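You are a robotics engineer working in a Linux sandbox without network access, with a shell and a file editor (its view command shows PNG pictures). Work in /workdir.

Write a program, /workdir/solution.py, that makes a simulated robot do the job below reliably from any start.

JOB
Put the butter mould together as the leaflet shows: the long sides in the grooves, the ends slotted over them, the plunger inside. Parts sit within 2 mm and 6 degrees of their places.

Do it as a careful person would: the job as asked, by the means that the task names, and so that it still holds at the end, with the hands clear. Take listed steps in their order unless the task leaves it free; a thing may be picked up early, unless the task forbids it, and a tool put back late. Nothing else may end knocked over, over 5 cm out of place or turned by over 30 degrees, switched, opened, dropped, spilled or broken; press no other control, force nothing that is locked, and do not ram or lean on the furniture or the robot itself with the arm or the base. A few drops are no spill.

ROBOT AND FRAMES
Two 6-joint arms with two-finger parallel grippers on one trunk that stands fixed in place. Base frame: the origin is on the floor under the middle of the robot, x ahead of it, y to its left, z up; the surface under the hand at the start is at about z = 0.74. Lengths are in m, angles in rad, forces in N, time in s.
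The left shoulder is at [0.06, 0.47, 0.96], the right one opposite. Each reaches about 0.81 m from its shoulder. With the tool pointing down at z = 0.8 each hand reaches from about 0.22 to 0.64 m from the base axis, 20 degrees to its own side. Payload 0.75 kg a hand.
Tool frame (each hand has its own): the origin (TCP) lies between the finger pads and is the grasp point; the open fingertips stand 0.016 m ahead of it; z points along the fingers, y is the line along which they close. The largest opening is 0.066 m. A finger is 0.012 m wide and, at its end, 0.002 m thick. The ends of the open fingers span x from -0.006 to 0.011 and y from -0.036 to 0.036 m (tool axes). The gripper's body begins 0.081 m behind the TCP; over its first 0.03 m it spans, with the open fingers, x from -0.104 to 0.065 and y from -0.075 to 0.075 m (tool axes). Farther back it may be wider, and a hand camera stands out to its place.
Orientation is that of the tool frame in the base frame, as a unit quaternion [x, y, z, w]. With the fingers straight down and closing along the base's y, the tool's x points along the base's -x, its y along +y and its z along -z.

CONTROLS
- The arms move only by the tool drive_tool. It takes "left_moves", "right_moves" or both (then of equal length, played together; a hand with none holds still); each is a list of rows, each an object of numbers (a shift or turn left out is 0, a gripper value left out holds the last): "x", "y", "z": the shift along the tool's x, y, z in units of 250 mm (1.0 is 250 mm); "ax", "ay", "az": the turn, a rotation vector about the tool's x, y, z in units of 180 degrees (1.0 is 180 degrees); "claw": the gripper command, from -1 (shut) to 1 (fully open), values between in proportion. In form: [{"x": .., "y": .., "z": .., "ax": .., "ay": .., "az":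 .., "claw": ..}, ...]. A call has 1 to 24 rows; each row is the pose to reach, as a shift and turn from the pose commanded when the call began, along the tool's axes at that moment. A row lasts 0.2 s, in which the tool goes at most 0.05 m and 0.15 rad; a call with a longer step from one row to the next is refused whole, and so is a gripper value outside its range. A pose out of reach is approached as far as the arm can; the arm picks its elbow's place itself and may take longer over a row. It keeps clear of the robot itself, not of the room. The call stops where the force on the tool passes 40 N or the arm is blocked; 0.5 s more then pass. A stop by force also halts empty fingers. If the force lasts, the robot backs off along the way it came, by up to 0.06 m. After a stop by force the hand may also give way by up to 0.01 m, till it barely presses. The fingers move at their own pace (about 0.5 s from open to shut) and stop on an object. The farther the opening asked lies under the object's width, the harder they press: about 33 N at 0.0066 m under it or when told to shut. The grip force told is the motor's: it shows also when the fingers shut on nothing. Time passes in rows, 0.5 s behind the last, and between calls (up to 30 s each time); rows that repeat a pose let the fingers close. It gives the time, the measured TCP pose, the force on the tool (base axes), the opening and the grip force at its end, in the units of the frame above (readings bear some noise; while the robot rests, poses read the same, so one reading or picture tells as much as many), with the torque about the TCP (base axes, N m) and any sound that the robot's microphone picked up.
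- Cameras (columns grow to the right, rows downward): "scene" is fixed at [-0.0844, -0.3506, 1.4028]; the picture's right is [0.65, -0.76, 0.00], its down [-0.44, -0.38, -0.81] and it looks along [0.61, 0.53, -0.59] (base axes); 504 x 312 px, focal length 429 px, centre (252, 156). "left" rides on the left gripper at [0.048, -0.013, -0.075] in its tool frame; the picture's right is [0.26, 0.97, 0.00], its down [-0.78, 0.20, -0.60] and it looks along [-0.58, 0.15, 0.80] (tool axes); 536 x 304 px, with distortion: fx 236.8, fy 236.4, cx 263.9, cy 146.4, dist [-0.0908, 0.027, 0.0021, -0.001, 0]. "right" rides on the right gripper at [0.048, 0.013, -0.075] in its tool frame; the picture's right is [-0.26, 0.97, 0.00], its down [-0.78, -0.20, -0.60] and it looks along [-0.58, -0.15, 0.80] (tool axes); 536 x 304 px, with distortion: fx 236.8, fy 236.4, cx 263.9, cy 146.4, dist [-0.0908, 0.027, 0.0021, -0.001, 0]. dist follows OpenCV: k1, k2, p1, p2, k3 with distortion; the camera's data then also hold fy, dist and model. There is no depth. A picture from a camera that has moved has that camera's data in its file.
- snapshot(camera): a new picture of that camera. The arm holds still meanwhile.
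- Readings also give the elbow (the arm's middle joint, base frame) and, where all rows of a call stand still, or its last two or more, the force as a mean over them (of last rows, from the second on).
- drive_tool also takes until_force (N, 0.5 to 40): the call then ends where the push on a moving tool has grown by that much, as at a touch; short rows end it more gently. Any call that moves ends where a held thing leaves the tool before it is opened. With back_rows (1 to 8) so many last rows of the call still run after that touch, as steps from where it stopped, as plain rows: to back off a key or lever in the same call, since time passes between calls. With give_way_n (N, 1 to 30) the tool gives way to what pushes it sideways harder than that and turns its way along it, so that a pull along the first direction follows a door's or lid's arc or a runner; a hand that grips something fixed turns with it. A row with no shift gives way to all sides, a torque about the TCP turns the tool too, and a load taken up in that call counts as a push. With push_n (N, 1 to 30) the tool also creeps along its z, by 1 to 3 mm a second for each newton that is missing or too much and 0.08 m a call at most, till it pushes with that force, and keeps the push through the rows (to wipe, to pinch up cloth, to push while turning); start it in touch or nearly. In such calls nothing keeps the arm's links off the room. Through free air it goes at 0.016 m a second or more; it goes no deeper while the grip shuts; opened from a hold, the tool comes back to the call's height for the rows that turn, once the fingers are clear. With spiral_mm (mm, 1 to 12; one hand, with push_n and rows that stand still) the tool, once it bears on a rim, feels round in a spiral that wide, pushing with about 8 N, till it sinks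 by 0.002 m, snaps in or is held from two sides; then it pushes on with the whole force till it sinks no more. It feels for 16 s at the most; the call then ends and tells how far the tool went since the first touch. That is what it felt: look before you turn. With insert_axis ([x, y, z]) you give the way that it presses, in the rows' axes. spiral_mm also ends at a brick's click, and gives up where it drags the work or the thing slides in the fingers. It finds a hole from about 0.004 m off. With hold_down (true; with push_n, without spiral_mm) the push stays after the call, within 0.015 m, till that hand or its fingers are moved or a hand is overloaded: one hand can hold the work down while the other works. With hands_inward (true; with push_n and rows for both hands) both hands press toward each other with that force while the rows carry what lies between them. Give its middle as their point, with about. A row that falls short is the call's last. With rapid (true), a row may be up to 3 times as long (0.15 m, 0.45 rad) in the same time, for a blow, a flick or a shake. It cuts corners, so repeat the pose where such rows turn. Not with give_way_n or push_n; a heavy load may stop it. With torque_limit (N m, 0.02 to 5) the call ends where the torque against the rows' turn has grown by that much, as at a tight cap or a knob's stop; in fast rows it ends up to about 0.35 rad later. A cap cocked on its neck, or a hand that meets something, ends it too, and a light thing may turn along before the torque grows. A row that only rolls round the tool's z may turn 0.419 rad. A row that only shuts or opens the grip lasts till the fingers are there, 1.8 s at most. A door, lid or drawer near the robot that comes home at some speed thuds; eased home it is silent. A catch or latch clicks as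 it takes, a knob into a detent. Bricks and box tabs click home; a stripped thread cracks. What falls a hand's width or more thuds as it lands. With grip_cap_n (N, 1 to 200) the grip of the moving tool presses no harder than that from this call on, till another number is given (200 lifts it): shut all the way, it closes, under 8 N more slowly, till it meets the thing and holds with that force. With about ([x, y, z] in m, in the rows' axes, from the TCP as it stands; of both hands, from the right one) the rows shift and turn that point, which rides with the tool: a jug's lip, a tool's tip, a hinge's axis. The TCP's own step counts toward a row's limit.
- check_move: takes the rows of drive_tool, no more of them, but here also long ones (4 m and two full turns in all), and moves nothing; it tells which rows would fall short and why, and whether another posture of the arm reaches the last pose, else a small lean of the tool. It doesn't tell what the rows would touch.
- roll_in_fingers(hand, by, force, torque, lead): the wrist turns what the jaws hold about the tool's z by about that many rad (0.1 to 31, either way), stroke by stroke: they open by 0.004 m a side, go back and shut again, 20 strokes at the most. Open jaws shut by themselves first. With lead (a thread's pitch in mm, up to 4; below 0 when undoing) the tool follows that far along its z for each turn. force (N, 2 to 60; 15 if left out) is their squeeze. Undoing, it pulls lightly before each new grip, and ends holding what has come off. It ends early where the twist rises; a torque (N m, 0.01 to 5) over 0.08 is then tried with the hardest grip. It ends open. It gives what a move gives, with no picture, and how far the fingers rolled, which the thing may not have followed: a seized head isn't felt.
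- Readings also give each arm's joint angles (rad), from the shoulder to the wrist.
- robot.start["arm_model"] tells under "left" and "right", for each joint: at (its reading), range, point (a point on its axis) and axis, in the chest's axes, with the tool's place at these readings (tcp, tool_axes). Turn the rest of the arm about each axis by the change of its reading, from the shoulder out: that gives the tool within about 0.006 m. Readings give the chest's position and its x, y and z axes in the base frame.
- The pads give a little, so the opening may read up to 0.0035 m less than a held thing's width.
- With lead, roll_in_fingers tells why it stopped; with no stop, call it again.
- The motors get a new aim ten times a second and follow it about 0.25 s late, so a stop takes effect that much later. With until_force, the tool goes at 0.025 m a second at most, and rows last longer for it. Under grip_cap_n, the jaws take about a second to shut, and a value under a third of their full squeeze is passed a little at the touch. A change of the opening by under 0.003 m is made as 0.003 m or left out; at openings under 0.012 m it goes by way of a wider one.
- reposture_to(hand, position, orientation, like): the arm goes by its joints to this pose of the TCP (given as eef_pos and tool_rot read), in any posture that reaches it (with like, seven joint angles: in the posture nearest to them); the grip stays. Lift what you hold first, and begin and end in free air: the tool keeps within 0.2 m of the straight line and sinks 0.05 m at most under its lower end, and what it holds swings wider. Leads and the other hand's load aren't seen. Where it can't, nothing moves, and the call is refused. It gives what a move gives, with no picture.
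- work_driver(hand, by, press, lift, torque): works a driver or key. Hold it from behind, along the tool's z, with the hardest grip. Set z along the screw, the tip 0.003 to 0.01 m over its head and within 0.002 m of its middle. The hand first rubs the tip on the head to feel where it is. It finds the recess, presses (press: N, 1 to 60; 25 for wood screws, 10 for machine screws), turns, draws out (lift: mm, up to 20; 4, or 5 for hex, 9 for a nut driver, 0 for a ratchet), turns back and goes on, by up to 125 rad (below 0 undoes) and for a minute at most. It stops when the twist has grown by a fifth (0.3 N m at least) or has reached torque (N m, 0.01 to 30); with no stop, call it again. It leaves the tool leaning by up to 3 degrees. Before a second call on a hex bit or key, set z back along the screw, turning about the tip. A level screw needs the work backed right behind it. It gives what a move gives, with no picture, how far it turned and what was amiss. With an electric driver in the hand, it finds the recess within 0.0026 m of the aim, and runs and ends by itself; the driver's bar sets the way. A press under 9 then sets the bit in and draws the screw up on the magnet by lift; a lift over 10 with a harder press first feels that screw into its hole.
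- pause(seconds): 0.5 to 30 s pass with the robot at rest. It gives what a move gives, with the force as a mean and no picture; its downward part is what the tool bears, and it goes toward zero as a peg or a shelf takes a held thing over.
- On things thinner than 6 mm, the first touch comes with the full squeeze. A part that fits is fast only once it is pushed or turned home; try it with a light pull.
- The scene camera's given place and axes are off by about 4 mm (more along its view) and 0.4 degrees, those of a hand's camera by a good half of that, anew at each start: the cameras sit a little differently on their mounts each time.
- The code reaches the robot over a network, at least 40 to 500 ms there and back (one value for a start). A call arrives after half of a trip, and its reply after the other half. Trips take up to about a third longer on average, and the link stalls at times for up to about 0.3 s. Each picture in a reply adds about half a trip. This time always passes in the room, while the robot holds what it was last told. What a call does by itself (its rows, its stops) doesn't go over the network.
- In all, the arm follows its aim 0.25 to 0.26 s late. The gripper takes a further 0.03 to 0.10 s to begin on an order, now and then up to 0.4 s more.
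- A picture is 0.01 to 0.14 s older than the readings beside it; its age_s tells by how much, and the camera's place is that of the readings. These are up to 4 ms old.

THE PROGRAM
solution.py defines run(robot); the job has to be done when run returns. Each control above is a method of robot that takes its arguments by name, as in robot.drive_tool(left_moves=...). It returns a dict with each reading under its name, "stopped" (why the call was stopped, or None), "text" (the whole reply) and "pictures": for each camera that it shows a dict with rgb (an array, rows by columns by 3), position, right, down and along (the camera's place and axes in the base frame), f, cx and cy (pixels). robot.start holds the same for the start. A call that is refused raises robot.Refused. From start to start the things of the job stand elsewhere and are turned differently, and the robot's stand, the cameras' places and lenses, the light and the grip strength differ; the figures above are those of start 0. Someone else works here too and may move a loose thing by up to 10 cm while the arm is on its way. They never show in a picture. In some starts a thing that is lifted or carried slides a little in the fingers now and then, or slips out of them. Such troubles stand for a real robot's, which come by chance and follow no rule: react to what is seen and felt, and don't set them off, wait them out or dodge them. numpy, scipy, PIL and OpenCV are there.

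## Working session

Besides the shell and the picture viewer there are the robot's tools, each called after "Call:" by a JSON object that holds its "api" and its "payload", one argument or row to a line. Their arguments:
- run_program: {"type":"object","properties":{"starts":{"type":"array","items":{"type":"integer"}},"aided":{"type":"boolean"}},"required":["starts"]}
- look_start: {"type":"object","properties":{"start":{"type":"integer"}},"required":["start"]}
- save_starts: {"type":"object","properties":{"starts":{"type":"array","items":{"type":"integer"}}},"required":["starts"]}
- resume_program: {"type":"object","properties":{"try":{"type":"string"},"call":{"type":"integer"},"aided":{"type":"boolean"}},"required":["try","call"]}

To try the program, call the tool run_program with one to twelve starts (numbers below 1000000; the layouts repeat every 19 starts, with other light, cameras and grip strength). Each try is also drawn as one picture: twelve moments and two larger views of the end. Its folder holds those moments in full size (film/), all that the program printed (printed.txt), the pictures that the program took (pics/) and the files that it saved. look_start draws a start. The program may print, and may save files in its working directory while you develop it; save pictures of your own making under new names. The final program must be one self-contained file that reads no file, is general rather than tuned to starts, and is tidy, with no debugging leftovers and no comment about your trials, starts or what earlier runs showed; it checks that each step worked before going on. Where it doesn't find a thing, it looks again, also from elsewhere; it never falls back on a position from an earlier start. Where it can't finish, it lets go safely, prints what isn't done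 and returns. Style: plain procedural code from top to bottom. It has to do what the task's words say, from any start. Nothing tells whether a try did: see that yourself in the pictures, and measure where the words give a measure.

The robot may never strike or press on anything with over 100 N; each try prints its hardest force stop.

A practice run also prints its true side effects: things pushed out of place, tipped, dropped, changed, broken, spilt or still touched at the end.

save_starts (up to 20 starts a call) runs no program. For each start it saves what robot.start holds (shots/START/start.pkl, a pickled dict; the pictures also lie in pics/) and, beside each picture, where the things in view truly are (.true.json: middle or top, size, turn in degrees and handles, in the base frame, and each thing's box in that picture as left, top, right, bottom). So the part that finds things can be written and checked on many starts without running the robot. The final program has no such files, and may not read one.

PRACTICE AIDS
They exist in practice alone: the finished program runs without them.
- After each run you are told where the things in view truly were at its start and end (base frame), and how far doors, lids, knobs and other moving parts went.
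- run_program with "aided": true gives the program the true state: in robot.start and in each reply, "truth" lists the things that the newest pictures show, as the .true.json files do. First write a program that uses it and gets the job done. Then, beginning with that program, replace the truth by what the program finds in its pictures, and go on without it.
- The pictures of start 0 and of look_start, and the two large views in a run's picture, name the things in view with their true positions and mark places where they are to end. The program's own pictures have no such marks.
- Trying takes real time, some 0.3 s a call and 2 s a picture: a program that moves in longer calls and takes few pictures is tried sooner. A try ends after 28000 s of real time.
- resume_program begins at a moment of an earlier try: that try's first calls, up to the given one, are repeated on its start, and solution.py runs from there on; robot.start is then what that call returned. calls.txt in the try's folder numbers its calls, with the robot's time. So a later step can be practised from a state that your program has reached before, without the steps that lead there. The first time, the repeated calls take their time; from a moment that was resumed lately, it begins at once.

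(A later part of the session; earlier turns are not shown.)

```bash
cd /workdir && cat src/p1*.py src/p2*.py
```

```text
"""Puts the butter mould together: long sides, ends, plunger.

The parts are found by colour and then measured by fitting their edges in the hand cameras' pictures. The same
measurements calibrate the arms. The left hand does all the fitting; what it can't reach is brought to it first.
Poses are 4x4 matrices in the robot's base frame. A part's frame has its origin in the middle of its underside,
x along its length and z up.
"""
import cv2
import numpy as np
from numpy.linalg import inv, norm
from scipy.spatial.transform import Rotation

MM = 0.001
DEG = np.pi / 180
TABLE_Z = 0.74


# ---------------------------------------------------------------- poses

def shift(x=0.0, y=0.0, z=0.0):
    pose = np.eye(4)
    pose[:3, 3] = x, y, z
    return pose


def turn(axis, angle):
    i, j = {"x": (1, 2), "y": (2, 0), "z": (0, 1)}[axis]
    pose = np.eye(4)
    pose[i, i] = pose[j, j] = np.cos(angle)
    pose[j, i] = np.sin(angle)
    pose[i, j] = -pose[j, i]
    return pose


def from_vector(vector):
    """The pose of a shift and a rotation vector."""
    pose = shift(*vector[:3])
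    pose[:3, :3] = Rotation.from_rotvec(vector[3:]).as_matrix()
    return pose


def to_vector(pose):
    return np.r_[pose[:3, 3], Rotation.from_matrix(pose[:3, :3]).as_rotvec()]


def carry(pose, points):
    return points @ pose[:3, :3].T + pose[:3, 3]


def on_table(x, y, yaw):
    return shift(x, y, TABLE_Z) @ turn("z", yaw)


def yaw_of(pose):
    return np.arctan2(pose[1, 0], pose[0, 0])


def wrap(angle, period=2 * np.pi):
    return (angle + period / 2) % period - period / 2


def apart(a, b):
    """Distance and angle between two poses."""
    vector = to_vector(inv(a) @ b)
    return norm(vector[:3]), norm(vector[3:])


def spread_of(*deviations):
    return np.diag(np.square(np.hstack(deviations)))


HALF_TURN = turn("z", np.pi)
POINT_DOWN = turn("x", np.pi)


# ---------------------------------------------------------------- shapes of the things

TABLE, WOOD, BLOCK, GROOVE = range(4)
THICK = 10 * MM
BASE_TOP = 22 * MM
GROOVE_Y, GROOVE_WIDTH, GROOVE_LENGTH, GROOVE_DEPTH = 33.5 * MM, 11.1 * MM, 152.5 * MM, 7 * MM
NOTCH_X = 55 * MM
LONG_LENGTH, LONG_HEIGHT = 150 * MM, 60 * MM
END_LENGTH, END_HEIGHT = 112 * MM, 52.6 * MM
PLUNGER_LENGTH, PLUNGER_WIDTH, KNOB_Z = 99 * MM, 55 * MM, 76 * MM
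RACK_Y, RACK_FLOOR = 28 * MM, 8 * MM


def box(x0, x1, y0, y1, z0, z1):
    return np.array([[x0, y0, z0], [x1, y1, z1]])


def corners(block):
    return np.array([[x, y, z] for x in block[:, 0] for y in block[:, 1] for z in block[:, 2]])


def box_edges(block):
    points = corners(block)
    return [(points[i], points[i + step]) for step in (1, 2, 4) for i in range(8) if not i & step]


def make_shape(edges, boxes, stuff):
    """A shape is points along its edges, for fitting, and boxes of some stuff, for what hides what."""
    points, tangents = [], []
    for a, b in edges:
        count = int(norm(b - a) / (MM if abs(norm(b - a) - THICK) < MM else 2 * MM))
        points += [a + (b - a) * i / count for i in range(1, count)]
        tangents += [(b - a) / norm(b - a)] * max(count - 1, 0)
    return {"points": np.array(points), "tangents": np.array(tangents), "boxes": np.array(boxes),
            "stuff": np.array(stuff)}


def join(*parts):
    """One shape out of (shape, pose) pairs that stand square to each other."""
    return {"points": np.vstack([carry(pose, shape["points"]) for shape, pose in parts]),
            "tangents": np.vstack([shape["tangents"] @ pose[:3, :3].T for shape, pose in parts]),
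            "boxes": np.vstack([np.sort(carry(pose, shape["boxes"]), axis=1) for shape, pose in parts]),
            "stuff": np.concatenate([shape["stuff"] for shape, _ in parts])}


def board_shape(length, height, notch_x, notches_up):
    """A board on its edge, with two chamfered notches."""
    half, gap, lead, floor, neck = length / 2, 5.55 * MM, 7.2 * MM, height - 26.8 * MM, height - 3 * MM
    outline = [(-half, 0), (half, 0), (half, height)]
    for x in (notch_x, -notch_x):
        outline += [(x + lead, height), (x + gap, neck), (x + gap, floor), (x - gap, floor), (x - gap, neck),
                    (x - lead, height)]
    outline = np.array(outline + [(-half, height)])
    faces = [np.insert(outline, 1, y, axis=1) for y in (-THICK / 2, THICK / 2)]
    edges = [pair for face in faces for pair in zip(face, np.roll(face, 1, axis=0))] + list(zip(*faces))
    spans = [(-half, half, floor)]
    for side, top in ((gap, neck), (lead, height)):
        spans += [(-half, -notch_x - side, top), (side - notch_x, notch_x - side, top), (notch_x + side, half, top)]
    boxes = [box(x0, x1, -THICK / 2, THICK / 2, 0, top) for x0, x1, top in spans]
    shape = make_shape(edges, boxes, [WOOD] * len(boxes))
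    return shape if notches_up else join((shape, shift(z=height) @ turn("x", np.pi)))


def base_shape(open_grooves):
    slab = box(-95 * MM, 95 * MM, -67.5 * MM, 67.5 * MM, 0, BASE_TOP)
    grooves = [box(-GROOVE_LENGTH / 2, GROOVE_LENGTH / 2, y - GROOVE_WIDTH / 2, y + GROOVE_WIDTH / 2,
                   BASE_TOP - MM, BASE_TOP + 0.02 * MM) for y in open_grooves]
    rims = [(a, b) for groove in grooves for a, b in box_edges(groove) if min(a[2], b[2]) > BASE_TOP]
    return make_shape(box_edges(slab) + rims, [slab] + grooves, [WOOD] + [GROOVE] * len(grooves))


def plunger_shape():
    plate = box(-PLUNGER_LENGTH / 2, PLUNGER_LENGTH / 2, -PLUNGER_WIDTH / 2, PLUNGER_WIDTH / 2, 0, THICK)
    boxes = [plate]
    for radius, z0, z1 in ((9 * MM, THICK, 67 * MM), (14 * MM, 67 * MM, 85 * MM)):
        for a, b in ((0.97, 0.35), (0.73, 0.73), (0.35, 0.97)):
            boxes.append(box(-a * radius, a * radius, -b * radius, b * radius, z0, z1))
    return make_shape(box_edges(plate), boxes, [WOOD] * len(boxes))


def block_shape():
    slab = box(-45 * MM, 45 * MM, -50 * MM, 50 * MM, 0, 20 * MM)
    return make_shape(box_edges(slab), [slab], [BLOCK])


SHAPES = {"long": board_shape(LONG_LENGTH, LONG_HEIGHT, NOTCH_X, True),
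          "end": board_shape(END_LENGTH, END_HEIGHT, GROOVE_Y, False),
          "plunger": plunger_shape(),
          "block": block_shape()}

# One finger as convex hulls in the tool frame, y counted outward from its pad.
FINGER = [MM * np.array(hull) for hull in (
    [(8.3, 0.2, 16.6), (-1.9, 0.1, 15.7), (6, 2, 16), (-5.8, 2.5, 15.9), (-25.2, 6.6, -48.9), (16.4, 23, -28.5),
     (2.8, 25.8, -24.8), (11.2, 1.3, -22.6)],
    [(17.3, 3.8, -43.8), (25, 6, -45), (27, 7, -52), (-5.6, 7.3, -45.9), (14, 25, -33), (18.1, 25, -34.2),
     (26.9, 25.8, -46.6), (27.2, 26, -52.4), (-13.5, 24.8, -38.4)],
    [(27, 7, -52), (27.7, 25.6, -53.3), (10.4, 3.2, -73.8), (12.5, 29.2, -65.3), (-24.6, 6.3, -50.5),
     (-7.3, 1.5, -71.4)])]


# ---------------------------------------------------------------- pictures

def camera_pose(picture):
    pose = shift(*picture["position"])
    pose[:3, :3] = Rotation.from_matrix(np.array([picture[k] for k in ("right", "down", "along")]).T).as_matrix()
    return pose


def make_view(picture):
    """The picture without distortion, with its colours sorted into table, wood and draining block."""
    rgb = np.asarray(picture["rgb"], np.float32)
    focal, centre = picture["f"], np.array([picture["cx"], picture["cy"]]) - 0.5
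    valid = np.ones(rgb.shape[:2], np.float32)
    if "dist" in picture:
        pad = np.array([32, 16])
        old = np.array([[focal, 0, centre[0]], [0, picture["fy"], centre[1]], [0, 0, 1]])
        centre = centre + pad
        new = np.array([[focal, 0, centre[0]], [0, focal, centre[1]], [0, 0, 1]])
        size = (rgb.shape[1] + 2 * int(pad[0]), rgb.shape[0] + 2 * int(pad[1]))
        maps = cv2.initUndistortRectifyMap(old, np.array(picture["dist"], float), None, new, size, cv2.CV_32FC1)
        rgb = np.clip(cv2.remap(rgb, *maps, cv2.INTER_CUBIC, borderMode=cv2.BORDER_REPLICATE), 0, 255)
        valid = cv2.remap(valid, *maps, cv2.INTER_NEAREST)
    smooth = cv2.GaussianBlur(rgb, (0, 0), 0.8) + 4
    red, green, blue = smooth.transpose(2, 0, 1)
    greenish = (green > 1.02 * red) & (green > 1.1 * blue) & (green > 50)
    table = np.median(smooth[greenish], axis=0) if greenish.sum() > 300 else np.array([112.0, 126.0, 98.0])
    level = np.log(smooth / table).astype(np.float32)
    light, warm, yellow = level.mean(2), level[..., 0] - level[..., 1], level[..., 1] - level[..., 2]
    block = (warm > 0.38) & (warm - 0.6 * yellow > 0.42) & (light < -0.25)
    soft = np.log((cv2.GaussianBlur(rgb, (0, 0), 0.6) + 20) / (table + 16))
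    return {"focal": focal, "centre": centre, "valid": valid > 0, "light": light,
            "table": (abs(warm) < 0.11) & (yellow > -0.13) & (light > -1.0),
            "wood": (warm > 0.2) & (yellow > 0.03) & (light > -1.3) & ~block,
            "block": block,
            "linear": ((cv2.GaussianBlur(rgb, (0, 0), 0.5) / table) ** 2.2).astype(np.float32),
            "tones": np.dstack([soft.mean(2), 2.5 * (soft[..., 0] - soft[..., 1]),
                                soft[..., 1] - soft[..., 2]]).astype(np.float32)}


def project(view, points):
    return view["focal"] * points[..., :2] / np.maximum(points[..., 2:], 4 * MM) + view["centre"]


def rays_of(view, pixels):
    return np.c_[(pixels - view["centre"]) / view["focal"], np.ones(len(pixels))]


def grow(mask, pixels):
    kernel = cv2.getStructuringElement(cv2.MORPH_ELLIPSE, (2 * pixels + 1,) * 2)
    return cv2.dilate(mask.astype(np.uint8), kernel) > 0


def fill_hull(canvas, pixels, value):
    hull = cv2.convexHull(np.round(np.clip(pixels, -4000, 4000) * 8).astype(np.int32))
    cv2.fillConvexPoly(canvas, hull, int(value), shift=3)


def draw_fingers(view, tool, opening, hulls=FINGER):
    """Where the fingers are in the picture; tool is in the camera's frame."""
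    canvas = np.zeros(view["valid"].shape, np.uint8)
    for hull in hulls:
        for side in (1, -1):
            fill_hull(canvas, project(view, carry(tool, (hull + [0, opening / 2, 0]) * [1, side, 1])), 1)
    return canvas > 0


def hide_fingers(view, tool, opening):
    plain = (view["wood"] & (view["light"] > -0.9)) | (view["table"] & (view["light"] > -0.5))
    fingers = grow(draw_fingers(view, tool, opening), 4) & ~plain
    view["valid"] = view["valid"] & ~grow(cv2.morphologyEx(fingers.astype(np.uint8), cv2.MORPH_OPEN, None), 1)


def find_camera_offset(view, mount, opening):
    """How far the camera sits off its given place, across its view, from where the fingertips show."""
    dark = cv2.GaussianBlur(np.clip((-0.75 - view["light"]) * 4, -1, 1), (0, 0), 0.7)
    tips = np.arange(dark.shape[0])[:, None] < 0.62 * dark.shape[0]
    near = grow(draw_fingers(view, inv(mount), opening, FINGER[:1]), 25) & tips & view["valid"]

    def misfit(offset):
        mask = draw_fingers(view, inv(mount @ shift(*offset)), opening, FINGER[:2])
        rim = near & grow(~mask, 7)
        return 3 * (norm(offset) / MM) ** 2 + dark[rim & grow(mask, 7) & ~mask].sum() - dark[rim & mask].sum()

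    best = np.zeros(2)
    for step, count in ((MM, 6), (0.25 * MM, 3)):
        best = min((best + step * (np.array(cell) - count) for cell in np.ndindex((2 * count + 1,) * 2)), key=misfit)
    return best


def draw_shape(view, shape, pose):
    """The shape's stuff in each pixel; pose is in the camera's frame."""
    canvas = np.zeros(view["valid"].shape, np.uint8)
    for i in np.argsort(shape["stuff"] != BLOCK, kind="stable"):
        points = carry(pose, corners(shape["boxes"][i]))
        if points[:, 2].min() > 10 * MM:
            fill_hull(canvas, project(view, points), shape["stuff"][i])
    return canvas


def cast(rays, bodies):
    """Depth, stuff and face of what each ray of the camera meets first among the (shape, pose) bodies."""
    depth, stuff, face = np.full(len(rays), 9.0), np.full(len(rays), TABLE), np.zeros(len(rays), int)
    rows = np.arange(len(rays))
    for number, (shape, pose) in enumerate(bodies):
        way = rays @ pose[:3, :3]
        way[abs(way) < 1e-9] = 1e-9
        steps = (shape["boxes"] - inv(pose)[:3, 3])[:, :, None] / way
        enter, leave = np.minimum(steps[:, 0], steps[:, 1]), np.maximum(steps[:, 0], steps[:, 1]).min(2)
        reach = enter.max(2)
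        reach[(reach > leave) | (reach < 0)] = 9.0
        first = reach.argmin(0)
        closer = reach[first, rows] < depth
        depth[closer] = reach[first, rows][closer]
        stuff[closer] = shape["stuff"][first][closer]
        face[closer] = 1 + 3 * number + enter[first, rows].argmax(1)[closer]
    return depth, stuff, face


# ---------------------------------------------------------------- fitting a shape's edges

# How light, warmth and yellowness change across an edge from one stuff to another.
TONES = {TABLE: np.array([0, 0, 0]), WOOD: np.array([0, 1, 0.2]), BLOCK: np.array([-0.8, 1.1, 0]),
         GROOVE: np.array([-1.2, 0.7, -0.2])}


def edge_normals(view, points, tangents):
    along = project(view, points + 0.1 * MM * tangents) - project(view, points)
    length = norm(along, axis=1)
    return along[:, ::-1] * [1, -1] / (length[:, None] + 1e-12), length * 20


def visible_edges(view, shape, pose, others):
    """The edge points that show, the change of tone expected across each (0 if unknown) and their weights."""
    points = carry(pose, shape["points"])
    pixels = project(view, points)
    height, width = view["valid"].shape
    chosen = np.flatnonzero((points[:, 2] > 0.02) & (pixels > 1).all(1) & (pixels < [width - 2, height - 2]).all(1))
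    column, row = np.round(pixels[chosen]).astype(int).T
    chosen = chosen[~grow(~view["valid"], 2)[row, column]]
    bodies = [(shape, pose)] + others
    chosen = chosen[cast(rays_of(view, pixels[chosen]), bodies)[0] > points[chosen, 2] - 0.7 * MM]
    normals, spacing = edge_normals(view, points[chosen], shape["tangents"][chosen] @ pose[:3, :3].T)
    beside = [cast(rays_of(view, pixels[chosen] + step * normals), bodies) for step in (-3, -0.4, 0.4, 3)]
    stuff, face = np.array([hit[1] for hit in beside]), np.array([hit[2] for hit in beside])
    tones = np.array([TONES[k] for k in range(4)])
    change = tones[stuff[2]] - tones[stuff[1]]
    change /= norm(change, axis=1, keepdims=True) + 1e-9
    outline = stuff[1] != stuff[2]
    crowded = (stuff[0] != stuff[1]) | (stuff[2] != stuff[3])
    creased = (face[0] != face[1]) | (face[2] != face[3])
    weights = np.minimum(spacing / 3, 1) * np.where(outline, 1, 0.5)
    weights *= np.select([crowded | (creased & ~outline), creased], [0.15, 0.35], 1)
    weights *= np.where((stuff[1] == WOOD) | (stuff[2] == WOOD), 1, 0.4)
    return chosen, change, weights


def match_edges(view, pixels, normals, change, reach):
    """How far along its normal each edge point finds an edge in the picture, and how clear that edge is."""
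    steps = np.arange(-reach - 3.5, reach + 3.6, 0.5)
    line = pixels[:, None] + steps[:, None] * normals[:, None]
    sideways = normals[:, None, ::-1] * [1, -1]

    def profile(image):
        spots = [(line + k * sideways).astype(np.float32) for k in (-1, 0, 1)]
        return sum(cv2.remap(image, s[..., 0], s[..., 1], cv2.INTER_LINEAR, borderMode=cv2.BORDER_REPLICATE)
                   for s in spots) / 3

    tones = profile(view["tones"])
    slope = np.roll(tones, -2, 1) - np.roll(tones, 2, 1)
    signed = (slope * change[:, None]).sum(2)
    strength = np.where(change.any(1)[:, None], signed, norm(slope, axis=2))
    strength[profile((~view["valid"]).astype(np.float32)) > 0] = 0
    peaks = (strength >= np.roll(strength, 1, 1)) & (strength > np.roll(strength, -1, 1)) & (abs(steps) <= reach)
    merit = peaks * np.clip(strength, 0, 0.35) * np.exp(-0.5 * (steps / (0.7 * reach)) ** 2)
    rows, best = np.arange(len(pixels)), np.clip(merit.argmax(1), 7, len(steps) - 8)
    # The place itself comes from linear light, in which blur doesn't shift an edge.
    window = best[:, None] + np.arange(-4, 5)
    colours = profile(view["linear"])[rows[:, None], window]
    rise = np.maximum((np.diff(colours, axis=1) * (colours[:, -1:] - colours[:, :1])).sum(2), 0) + 1e-12
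    offset = (rise * (steps[window[:, 1:]] - 0.25)).sum(1) / rise.sum(1)
    return offset, np.clip((strength[rows, best] - 0.04) / 0.1, 0, 1) * (merit.max(1) > 0)


def fit_edges(view, shape, guess, spread, others, reaches=(10, 10, 7, 5, 4, 3, 2.5), start=None):
    """Fits the shape's pose in the camera's frame. spread is the guess's covariance, in the shape's own axes.
    In the result, "match" is the share of edges that agree; in "even" short edges count as much as long ones."""
    pose, prior = guess if start is None else start, inv(spread)
    for step, reach in enumerate(reaches):
        if step % 2 == 0:
            chosen, change, weights = visible_edges(view, shape, pose, others)
            if weights.sum() < 3:
                return {"pose": guess, "support": 0.0, "match": 0.0, "even": 0.0, "spread": spread}
        local = shape["points"][chosen]
        pixels = project(view, carry(pose, local))
        normals, _ = edge_normals(view, carry(pose, local), shape["tangents"][chosen] @ pose[:3, :3].T)
        offset, clear = match_edges(view, pixels, normals, change, reach)
        found = pixels + offset[:, None] * normals
        for _ in range(3):
            points = carry(pose, local)
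            error = ((project(view, points) - found) * normals).sum(1)
            pull = np.c_[normals, -(normals * points[:, :2]).sum(1) / points[:, 2]] * view["focal"] / points[:, 2:]
            pull = pull @ pose[:3, :3]
            jacobian = np.c_[pull, np.cross(local, pull)]
            trust = weights * clear / (1 + (error / (0.22 * reach)) ** 2)
            information = jacobian.T @ (jacobian * trust[:, None]) + prior
            gradient = jacobian.T @ (trust * error) + prior @ to_vector(inv(guess) @ pose)
            pose = pose @ from_vector(-np.linalg.solve(information, gradient))
    agrees = weights * (clear > 0.3) * (abs(error) < np.maximum(1, 0.45 * MM * view["focal"] / points[:, 2]))
    outline = weights * np.where(change.any(1), 1, 0.3)
    direction = abs(shape["tangents"][chosen]).argmax(1)
    even = outline / (np.bincount(direction, outline)[direction] + 5)
    return {"pose": pose, "support": agrees.sum(), "spread": inv(information),
            "match": np.average(agrees > 0, weights=outline), "even": np.average(agrees > 0, weights=even)}


# ---------------------------------------------------------------- finding a shape by its colours

def colour_evidence(view, others):
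    """Per stuff, how much each pixel speaks for it. What the other bodies cover tells nothing."""
    usable = view["valid"].copy()
    for shape, pose in others:
        usable &= draw_shape(view, shape, pose) == TABLE
    table, wood, block = (view[k] * usable.astype(np.float32) for k in ("table", "wood", "block"))
    pale = usable * (view["light"] > 0.1) * (1 - wood) * (1 - table)
    dark = usable * (view["light"] < -0.6) * (1 - table)
    return {TABLE: 0.6 * table - wood - block, WOOD: wood - table - pale - 0.4 * block,
            BLOCK: block + 0.3 * (dark - block) - table - pale - 0.4 * wood, GROOVE: dark - table - pale}


def slide_shape(view, evidence, shape, pose, reach):
    """Slides the shape's outline over the picture; gives the best score (1 at most) and its shift in pixels."""
    drawn = draw_shape(view, shape, pose)
    if not drawn.any():
        return -1.0, np.zeros(2)
    border = int(np.clip(7 * MM * view["focal"] / pose[2, 3], 2, 9))
    x, y, width, height = cv2.boundingRect(drawn)
    x, y = x - border, y - border
    width, height = width + 2 * border, height + 2 * border
    drawn = np.pad(drawn, border)[y + border:y + border + height, x + border:x + border + width]
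    total, pad = 0, reach + border
    for stuff, image in evidence.items():
        stencil = (grow(drawn, border) & (drawn == TABLE) if stuff == TABLE else drawn == stuff).astype(np.float32)
        if stencil.any():
            area = np.pad(image.astype(np.float32), pad)[y + border:, x + border:]
            total = total + cv2.matchTemplate(area[:height + 2 * reach, :width + 2 * reach], stencil, cv2.TM_CCORR)
    _, best, _, place = cv2.minMaxLoc(total)
    return best / (0.6 * grow(drawn, border).sum() + 0.4 * np.count_nonzero(drawn)), np.array(place) - reach


def drop_to_height(view, camera, pixels, height):
    rays = rays_of(view, np.atleast_2d(pixels)) @ camera[:3, :3].T
    return camera[:3, 3] + rays * ((height - camera[2, 3]) / np.minimum(rays[:, 2], -0.05))[:, None]


def search_near(view, camera, evidence, shape, seed, yaws, reach):
    """The best (score, pose) of the shape, resting like seed and turned by one of the yaws, near the seed."""
    middle = (shape["boxes"][:, 0].min(0) + shape["boxes"][:, 1].max(0)) / 2
    best = (-1.0, seed)
    for yaw in yaws:
        pose = shift(*seed[:3, 3]) @ turn("z", yaw) @ shift(*-seed[:3, 3]) @ seed
        score, moved = slide_shape(view, evidence, shape, inv(camera) @ pose, reach)
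        if score > best[0]:
            point = carry(pose, middle)
            pixel = project(view, carry(inv(camera), point)) + moved
            best = (score, shift(*drop_to_height(view, camera, pixel, point[2])[0] - point) @ pose)
    return best


def search_table(view, camera, shape, others, rest=np.eye(4)):
    """Likely poses of the shape anywhere on the table, the best first. rest is how it lies there."""
    evidence = colour_evidence(view, others)
    things = (evidence[WOOD] > 0.5) | (evidence[BLOCK] > 0.5)
    things = cv2.morphologyEx(things.astype(np.uint8), cv2.MORPH_OPEN, np.ones((2, 2)))
    rows, columns = np.nonzero(things & grow(view["table"], 6))
    spots = drop_to_height(view, camera, np.c_[columns, rows], TABLE_Z + 0.02)[:, :2]
    spots = spots[(spots > [0.18, -0.6]).all(1) & (spots < [0.85, 0.9]).all(1)]
    seeds = []
    while len(spots) > 15 and len(seeds) < 24:
        sample = spots[::len(spots) // 200 + 1]
        near = norm(sample[:, None] - spots, axis=2) < 0.06
        seeds.append(spots[near[near.sum(1).argmax()]].mean(0))
        spots = spots[norm(spots - seeds[-1], axis=1) > 0.07]
    found = []
    for x, y in seeds:
        seed = on_table(x, y, 0) @ rest
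        scale = view["focal"] / norm(seed[:3, 3] - camera[:3, 3])
        found.append(search_near(view, camera, evidence, shape, seed, np.arange(0, 360, 15) * DEG,
                                 int(0.06 * scale) + 2) + (scale,))
    found = sorted(found, key=lambda item: -item[0])[:4]
    found = [search_near(view, camera, evidence, shape, pose, np.arange(-12, 13, 4) * DEG, int(0.015 * scale) + 2)
             for _, pose, scale in found]
    return sorted(found, key=lambda item: -item[0])
```

```bash
cd /workdir && cat src/p3.py
```

```text
# ---------------------------------------------------------------- the arms

SHOULDER = {"left": np.array([0.06, 0.47, 0.96]), "right": np.array([0.06, -0.47, 0.96])}
UPPER_ARM, FOREARM, HAND = 0.30594, 0.3, 0.2
REACH, WIDEST = 0.59, 66 * MM
TRAVEL_Z = 0.95

# What an arm's readings are off by: each joint's fixed offset, each joint's play (which changes with the posture),
# and the camera's mount. The last six belong to the thing that the arm is measuring itself against.
OFFSET, PLAY, MOUNT, ANCHOR = (slice(i, i + 6) for i in (0, 6, 12, 18))
PLAY_SPREAD = np.array([4, 4, 4, 5, 5, 5]) * 0.001


def tool_at(hand, joints):
    return (shift(*SHOULDER[hand]) @ turn("z", joints[0]) @ turn("y", joints[1]) @ shift(z=UPPER_ARM)
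            @ turn("y", joints[2]) @ shift(z=FOREARM) @ turn("z", joints[3]) @ turn("y", joints[4])
            @ turn("z", joints[5]) @ shift(z=HAND))


def wrist_of(hand, tool):
    return tool[:3, 3] - HAND * tool[:3, 2] - SHOULDER[hand]


def joints_for(hand, tool, reach=0.605):
    """The joint angles for a tool pose; one that is too far out is drawn in level."""
    x, y, z = wrist_of(hand, tool)
    out = min(np.hypot(x, y), np.sqrt(reach ** 2 - z ** 2))
    elbow = np.arccos((out ** 2 + z ** 2 - UPPER_ARM ** 2 - FOREARM ** 2) / (2 * UPPER_ARM * FOREARM))
    shoulder = np.arctan2(out, z) - np.arctan2(FOREARM * np.sin(elbow), UPPER_ARM + FOREARM * np.cos(elbow))
    waist = np.arctan2(y, x)
    rest = inv(turn("z", waist) @ turn("y", shoulder + elbow)) @ tool
    return np.r_[waist, shoulder, elbow, Rotation.from_matrix(rest[:3, :3]).as_euler("ZYZ")]


def read_tool(reply, hand):
    tool = shift(*reply[hand + "_eef_pos"])
    tool[:3, :3] = Rotation.from_quat(reply[hand + "_tool_rot"]).as_matrix()
    return tool


def make_arm(robot, hand):
    picture, tool = robot.start["pictures"][hand], read_tool(robot.start, hand)
    joints, opening = joints_for(hand, tool), robot.start[hand + "_grip_width"]
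    mount, errors = inv(tool) @ camera_pose(picture), np.zeros(24)
    errors[MOUNT][:2] = find_camera_offset(make_view(picture), mount, opening)
    spread = spread_of([2.5 * DEG] * 6, PLAY_SPREAD, [0.8 * MM, 0.8 * MM, 2 * MM], [0.25 * DEG] * 3, [1] * 6)
    return {"robot": robot, "hand": hand, "mount": mount, "opening": opening, "joints": joints, "goal": joints,
            "aim": joints, "side": np.zeros(6), "trim": np.zeros(6), "miss": np.zeros(6),
            "errors": errors, "spread": spread, "anchor": None, "seen_at": joints}


def play_kept(arm, joints):
    """How much of the play in the last picture is still there at these joint angles."""
    return np.exp(-norm(joints - arm["seen_at"]) / 0.6)


def reading_error(arm, joints):
    return arm["errors"][OFFSET] + play_kept(arm, joints) * arm["errors"][PLAY]


def true_tool(arm, which="joints"):
    """Where the tool truly is or, for "goal", where it was last sent."""
    return tool_at(arm["hand"], arm[which] + reading_error(arm, arm[which]))


def true_mount(arm):
    return arm["mount"] @ from_vector(arm["errors"][MOUNT])


def true_camera(arm):
    return true_tool(arm) @ true_mount(arm)


def goal_for(arm, tool):
    """What the joints have to read for the tool to truly be at this pose."""
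    joints = joints_for(arm["hand"], tool, REACH + 3 * MM)
    return joints - reading_error(arm, joints - reading_error(arm, joints))


def trailing(arm, joints):
    """By how much the command has to lead the joints: gravity's sag, and friction against the last motion."""
    out = norm(wrist_of(arm["hand"], tool_at(arm["hand"], joints))[:2])
    sag = np.array([0, -43 * out, -9, 0, 0, 0])
    friction = np.array([4, 25 * out, 7, 2.5, 2.5, 4.5])
    return 0.001 * (sag + friction * arm["side"]) + arm["trim"]


def take_readings(arm, reply):
    arm["joints"] = joints_for(arm["hand"], read_tool(reply, arm["hand"]))
    arm["opening"] = reply[arm["hand"] + "_grip_width"]
    if reply["stopped"]:
        arm["goal"] = arm["aim"] = arm["joints"]
        raise RuntimeError(f"the {arm['hand']} arm was stopped: {reply['stopped']}")


def drive(arm, goals, opening=None):
    """Leads the joints through the goals, one row each, or more where the step is long."""
    hand, aims = arm["hand"], [arm["aim"]]
    for goal in goals:
        arm["side"] = np.where(abs(goal - arm["goal"]) > 0.0002, np.sign(goal - arm["goal"]), arm["side"])
        arm["goal"] = goal
        last, aim = aims[-1], goal + trailing(arm, goal)
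        distance, angle = apart(tool_at(hand, last), tool_at(hand, aim))
        count = int(max(distance / 0.035, angle / 0.11, abs(aim - last).max() / 0.12)) + 1
        aims += list(np.linspace(last, aim, count + 1)[1:])
    grip = {} if opening is None else {"claw": float(2 * opening / WIDEST - 1)}
    for first in range(1, len(aims), 24):
        origin = inv(tool_at(hand, arm["aim"]))
        steps = [to_vector(origin @ tool_at(hand, aim)) / np.repeat([0.25, np.pi], 3) for aim in aims[first:][:24]]
        rows = [dict(zip(("x", "y", "z", "ax", "ay", "az"), step.tolist()), **grip) for step in steps]
        reply = arm["robot"].drive_tool(**{hand + "_moves": rows})
        arm["aim"] = aims[first + len(rows) - 1]
        take_readings(arm, reply)


def straight(arm, start, end, step):
    """Goals along the straight line between two tool poses."""
    vector = to_vector(inv(start) @ end)
    count = int(max(norm(vector[:3]), 0.1 * norm(vector[3:])) / step) + 1
    return [goal_for(arm, start @ from_vector(vector * i / count)) for i in range(1, count + 1)]


def move(arm, *tools, step=15 * MM):
    """Takes the tool through these poses on straight lines."""
    poses = (true_tool(arm, "goal"),) + tools
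    drive(arm, [goal for start, end in zip(poses, tools) for goal in straight(arm, start, end, step)])


def raised(tool, height):
    return shift(z=max(height - tool[2, 3], 0)) @ tool


def travel(arm, tool, opening=None):
    """Up, across over everything on the table, and down to the pose."""
    start, over = true_tool(arm, "goal"), raised(tool, TRAVEL_Z)
    up = straight(arm, start, raised(start, TRAVEL_Z), 25 * MM)
    drive(arm, up + [goal_for(arm, over)] + straight(arm, over, tool, 25 * MM), opening)


def settle(arm, tool, height=25 * MM):
    """Comes down on the pose with every joint moving, always the same way, so that friction acts the same."""
    goal = goal_for(arm, tool)
    run_up = goal_for(arm, shift(z=height) @ tool) - goal + np.array([20, 9, -20, 25, 15, 30]) * 0.001
    arm["trim"] = np.clip(arm["trim"] + 0.35 * arm["miss"], -0.03, 0.03)
    drive(arm, [goal + run_up * share for share in (1, 1, 1, 0.8, 0.6, 0.45, 0.3, 0.2, 0.1, 0, 0, 0, 0)])
    arm["miss"] = goal - arm["joints"]


def set_fingers(arm, opening):
    """Opens or shuts the fingers with the arm's command left as it is."""
    rows = [{"claw": float(2 * opening / WIDEST - 1)}] * 3
    take_readings(arm, arm["robot"].drive_tool(**{arm["hand"] + "_moves": rows}))


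def relax(arm, lift=0.0):
    """Takes the load off a hand that presses on something, without moving it more than by the lift."""
    arm["goal"], arm["side"] = arm["joints"], np.zeros(6)
    drive(arm, [goal_for(arm, shift(z=lift) @ true_tool(arm)) if lift else arm["joints"]])


def renew_aim(arm):
    """Sends the arm, in free air, to where it is already aimed, so that its command is known exactly again."""
    tool = tool_at(arm["hand"], arm["aim"])
    take_readings(arm, arm["robot"].reposture_to(hand=arm["hand"], position=tool[:3, 3].tolist(),
                                                 orientation=Rotation.from_matrix(tool[:3, :3]).as_quat().tolist()))
    arm["trim"] = arm["miss"] = np.zeros(6)


def park(arm):
    """Takes the hand up and back to its own side, out of the scene camera's way."""
    shoulder = SHOULDER[arm["hand"]]
    camera_outside = arm["robot"].start["pictures"]["scene"]["position"][1] / shoulder[1] > 1
    swing = -80 * DEG * np.sign(shoulder[1]) * camera_outside
    tool = shift(*shoulder) @ turn("z", swing) @ shift(0.27, 0, 0.04) @ HALF_TURN @ POINT_DOWN
    if apart(true_tool(arm), tool)[0] > 0.04:
        travel(arm, tool)
        renew_aim(arm)


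# ---------------------------------------------------------------- what is where

def make_things():
    """Each thing's pose is given in the frame of what it is on: the table (None), another thing or a camera."""
    things = {name: {"kind": kind, "on": None, "pose": None} for name, kind in
              (("base", "base"), ("long rack", "block"), ("end rack", "block"), ("plunger", "plunger"))}
    for kind in ("long", "end"):
        for number, side in ((1, 1), (2, -1)):
            things[f"{kind} {number}"] = {"kind": kind, "on": kind + " rack",
                                          "pose": shift(0, side * RACK_Y, RACK_FLOOR)}
    return things


def pose_of(cell, name):
    thing = cell["things"][name]
    if thing["on"] in cell["arms"]:
        return true_camera(cell["arms"][thing["on"]]) @ thing["pose"]
    return thing["pose"] if thing["on"] is None else pose_of(cell, thing["on"]) @ thing["pose"]


def things_on(cell, holder):
    return [name for name, thing in cell["things"].items() if thing["on"] == holder and thing["pose"] is not None]


def shape_of(cell, name, without=None):
    """The thing's shape together with what stands on it."""
    kind = cell["things"][name]["kind"]
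    load = [cell["things"][other] for other in things_on(cell, name) if other != without]
    if kind == "base":
        filled = [np.sign(thing["pose"][1, 3]) for thing in load if thing["kind"] == "long"]
        own = base_shape([side * GROOVE_Y for side in (1, -1) if side not in filled])
    else:
        own = SHAPES[kind]
    return join((own, np.eye(4)), *[(SHAPES[thing["kind"]], thing["pose"]) for thing in load])


def bodies_around(cell, name, camera):
    """All else that is known, as (shape, pose in the camera's frame)."""
    names = [other for holder in (None, "left", "right") for other in things_on(cell, holder) if other != name]
    return [(shape_of(cell, other, name), inv(camera) @ pose_of(cell, other)) for other in names]


# ---------------------------------------------------------------- looking

def take_view(arm):
    picture = arm["robot"].snapshot(camera=arm["hand"])["pictures"][arm["hand"]]
    arm["joints"] = joints_for(arm["hand"], camera_pose(picture) @ inv(arm["mount"]))
    kept = np.ones(24)
    kept[PLAY] = play_kept(arm, arm["joints"])
    arm["errors"] *= kept
    arm["spread"] *= np.outer(kept, kept)
    arm["spread"][PLAY, PLAY] += spread_of(PLAY_SPREAD) * (1.1 - kept[PLAY] ** 2)
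    arm["seen_at"] = arm["joints"]
    view = make_view(picture)
    hide_fingers(view, inv(true_mount(arm)), arm["opening"])
    return view


def loosen(arm, name, distance, angle):
    """Lets the arm's next measurements find the thing about that far from where it was."""
    if arm["anchor"] != name:
        arm["spread"][ANCHOR], arm["spread"][:, ANCHOR], arm["anchor"] = 0, 0, name
        arm["spread"][ANCHOR, ANCHOR] = spread_of(0, 0, 0.2 * MM, 0.05 * DEG, 0.05 * DEG, 0)
    arm["spread"][ANCHOR, ANCHOR] += spread_of(distance, distance, 0, 0, 0, angle)


def expected_sight(arm, errors, pose):
    """The thing's pose in the camera's frame, given the arm's errors, and how it changes with each of them."""
    def sight(errors):
        tool = tool_at(arm["hand"], arm["joints"] + errors[OFFSET] + errors[PLAY])
        return inv(tool @ arm["mount"] @ from_vector(errors[MOUNT])) @ pose @ from_vector(errors[ANCHOR])

    seen = sight(errors)
    return seen, np.array([to_vector(inv(seen) @ sight(errors + nudge)) for nudge in 1e-6 * np.eye(24)]).T / 1e-6


def calibrate(arm, thing, fit):
    """A Kalman update of the arm's errors and of the thing's pose from where the picture shows the thing."""
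    errors = arm["errors"]
    for _ in range(3):
        seen, slope = expected_sight(arm, errors, thing["pose"])
        spread = slope @ arm["spread"] @ slope.T
        gain = arm["spread"] @ slope.T @ inv(spread)
        errors = arm["errors"] + gain @ (to_vector(inv(seen) @ fit["pose"]) + slope @ (errors - arm["errors"]))
    rest = np.eye(24) - gain @ slope
    arm["spread"] = rest @ arm["spread"] @ rest.T + gain @ fit["spread"] @ gain.T
    pose = thing["pose"] @ from_vector(errors[ANCHOR])
    thing["pose"] = pose @ shift(z=(TABLE_Z - pose[2, 3]))
    arm["errors"] = np.r_[errors[:ANCHOR.start], np.zeros(6)]


def centre_fingers(arm, point):
    """A Kalman update of the camera's mount from a point, in the camera's frame, midway between the fingers."""
    def aside(errors):
        return carry(arm["mount"] @ from_vector(errors[MOUNT]), point)[1]

    slope = np.array([aside(arm["errors"] + nudge) - aside(arm["errors"]) for nudge in 1e-6 * np.eye(24)]) / 1e-6
    gain = arm["spread"] @ slope / (slope @ arm["spread"] @ slope + (0.2 * MM) ** 2)
    gain[ANCHOR] = 0
    arm["errors"] = arm["errors"] - gain * aside(arm["errors"])
    rest = np.eye(24) - np.outer(gain, slope)
    arm["spread"] = rest @ arm["spread"] @ rest.T + np.outer(gain, gain) * (0.2 * MM) ** 2


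def fit_thing(cell, arm, view, name, start=None):
    guess, slope = expected_sight(arm, arm["errors"], cell["things"][name]["pose"])
    spread = slope @ arm["spread"] @ slope.T
    fit = fit_edges(view, shape_of(cell, name), guess, spread, bodies_around(cell, name, true_camera(arm)),
                    start=start)
    off = to_vector(inv(guess) @ fit["pose"])
    fit["surprise"] = np.sqrt(off @ inv(spread) @ off)
    fit["merit"] = fit["match"] * (fit["support"] > 20 and fit["surprise"] < 5)
    return fit


def sight(cell, arm, view, name):
    """Measures a thing on the table in this view, also if it has been moved. Tells whether it was found."""
    thing, camera, shape = cell["things"][name], true_camera(arm), shape_of(cell, name)
    if arm["anchor"] != name:
        loosen(arm, name, 8 * MM, 2 * DEG)
    before, spread, others = thing["pose"], arm["spread"].copy(), bodies_around(cell, name, camera)
    fit = fit_thing(cell, arm, view, name)
    if fit["merit"] < 0.87:
        near = search_near(view, camera, colour_evidence(view, others), shape, before, np.arange(-12, 13, 4) * DEG, 50)
        fit = max(fit, fit_thing(cell, arm, view, name, inv(camera) @ near[1]), key=lambda fit: fit["merit"])
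    if fit["merit"] < 0.8:
        loosen(arm, name, 0.2, 1.0)
        for _, pose in [near] + search_table(view, camera, shape, others)[:2]:
            thing["pose"] = pose if abs(wrap(yaw_of(pose) - yaw_of(before))) < np.pi / 2 else pose @ HALF_TURN
            elsewhere = fit_thing(cell, arm, view, name)
            if elsewhere["merit"] > max(0.75, fit["merit"] + 0.1):
                fit = elsewhere
                break
        else:
            thing["pose"], arm["spread"] = before, spread
    if fit["merit"] > 0.55:
        calibrate(arm, thing, fit)
    return fit["merit"] > 0.55


def measure_part(cell, arm, view, name, spread, slides, pivot=np.eye(4)):
    """Fits one part by itself, in the camera's frame: where it should be or, if that is clearly better, after one
    of the slides. The spread and the slides are given in the pivot's frame."""
    camera, shape = true_camera(arm), SHAPES[cell["things"][name]["kind"]]
    expected, others = inv(camera) @ pose_of(cell, name), bodies_around(cell, name, camera)
    axes = np.kron(np.eye(2), pivot[:3, :3])
    axes[:3, 3:] = np.cross(pivot[:3, 3], pivot[:3, :3].T).T
    stay = fit_edges(view, shape, expected, axes @ spread @ axes.T, others, (5, 4, 3, 2.5))
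    if stay["even"] < 0.87:
        loose = axes @ (spread + spread_of(1.5 * MM, 0, 4 * MM, 0.5 * DEG, 3 * DEG, 0.3 * DEG)) @ axes.T
        best = max((fit_edges(view, shape, expected @ pivot @ slide @ inv(pivot), loose, others) for slide in slides),
                   key=lambda fit: fit["even"])
        if best["even"] > max(stay["even"] + 0.15, 0.75) and best["support"] > stay["support"]:
            return dict(best, slid=True)
    return dict(stay, slid=False)


def search_view(cell, view, camera, name, least_match):
    """Looks for a thing anywhere on the table in this view. Tells whether it was found."""
    thing, shape, others = cell["things"][name], shape_of(cell, name), bodies_around(cell, name, camera)
    for score, pose in search_table(view, camera, shape, others)[:2]:
        reach = max(3, 4 * MM * view["focal"] / norm(pose[:3, 3] - camera[:3, 3]))
        fit = fit_edges(view, shape, inv(camera) @ pose, spread_of(0.01, 0.01, 0.003, 0.02, 0.02, 0.1), others,
                        (reach, reach, 3, 2.5, 2))
        if score > 0.35 and fit["match"] > least_match:
            pose = camera @ fit["pose"]
            known = 0 if thing["pose"] is None else yaw_of(thing["pose"])
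            thing["pose"] = on_table(*pose[:2, 3], known + wrap(yaw_of(pose) - known, np.pi))
            return True
    return False


def survey(cell, names):
    """Looks for these things with the scene camera."""
    for arm in cell["arms"].values():
        park(arm)
    picture = cell["robot"].snapshot(camera="scene")["pictures"]["scene"]
    view = make_view(picture)
    for name in names:
        search_view(cell, view, camera_pose(picture), name, 0.55)


def facing(arm, pose):
    """The pose, or the same turned by half, whichever has its x axis toward the arm's shoulder."""
    return pose if pose[:2, 0] @ (SHOULDER[arm["hand"]] - pose[:3, 3])[:2] > 0 else pose @ HALF_TURN


def reaches(arm, tool, rise=0.0):
    return norm(wrist_of(arm["hand"], shift(z=rise) @ tool)) < REACH


def viewpoint(arm, point, heading, distance):
    """A tool pose that shows the point clear of the fingers, from the heading's side as far as the arm allows."""
    x, y, _ = SHOULDER[arm["hand"]] - point
    for share in (1, 0.75, 0.5, 0.25, 0):
        for lean in np.arange(0, 46 - 30 * share, 5) * DEG:
            tool = turn("z", np.arctan2(y, x) + share * wrap(heading - np.arctan2(y, x))) @ POINT_DOWN
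            tool = tool @ turn("y", -lean)
            tool[:3, 3] = point - carry(tool @ arm["mount"], distance * np.array([0, -0.18, 0.984]))
            if reaches(arm, tool):
                return tool
    return tool


def other_arm(cell, arm):
    return cell["arms"]["right" if arm["hand"] == "left" else "left"]


def view_from_above(cell, arm, point, distance, swing=0.0):
    """Takes a picture of the point, from the shoulder's side or so far round from there."""
    x, y, _ = SHOULDER[arm["hand"]] - point
    laden = bool(things_on(cell, arm["hand"]))
    park(other_arm(cell, arm))
    travel(arm, viewpoint(arm, point, np.arctan2(y, x) + swing, max(distance, 0.31 * laden)), None if laden else WIDEST)
    return take_view(arm)


def sweep(cell, name):
    """Looks for a thing all over the table with the hands' cameras."""
    for hand, x, y in (("left", 0.5, 0.15), ("left", 0.52, 0.55), ("right", 0.55, -0.15), ("left", 0.36, 0.3),
                       ("right", 0.38, -0.05), ("left", 0.6, 0.35)):
        arm = cell["arms"][hand]
        view = view_from_above(cell, arm, np.array([x, y, TABLE_Z]), 0.36)
        if search_view(cell, view, true_camera(arm), name, 0.75):
            return
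    raise RuntimeError(f"the {name} wasn't found")


def look_at(cell, arm, name):
    """Measures a thing with the hand's camera and gives the view. Looks again, also from elsewhere, if need be."""
    for swing, distance in ((0, 0.24), (0.7, 0.3), (-0.7, 0.3), (0, 0.24)):
        expected = pose_of(cell, name)[:3, 3]
        view = view_from_above(cell, arm, expected + [0, 0, 0.03], distance, swing)
        if sight(cell, arm, view, name) and norm(pose_of(cell, name)[:3, 3] - expected) < 20 * MM:
            return view
    cell["things"][name]["lost"] = True
    raise RuntimeError(f"the {name} isn't where it was")


def locate(cell, name):
    """Makes sure that the thing's place is known well enough to go and look at it."""
    thing = cell["things"][name]
    if thing["pose"] is None or thing.pop("lost", False):
        sweep(cell, name)
```

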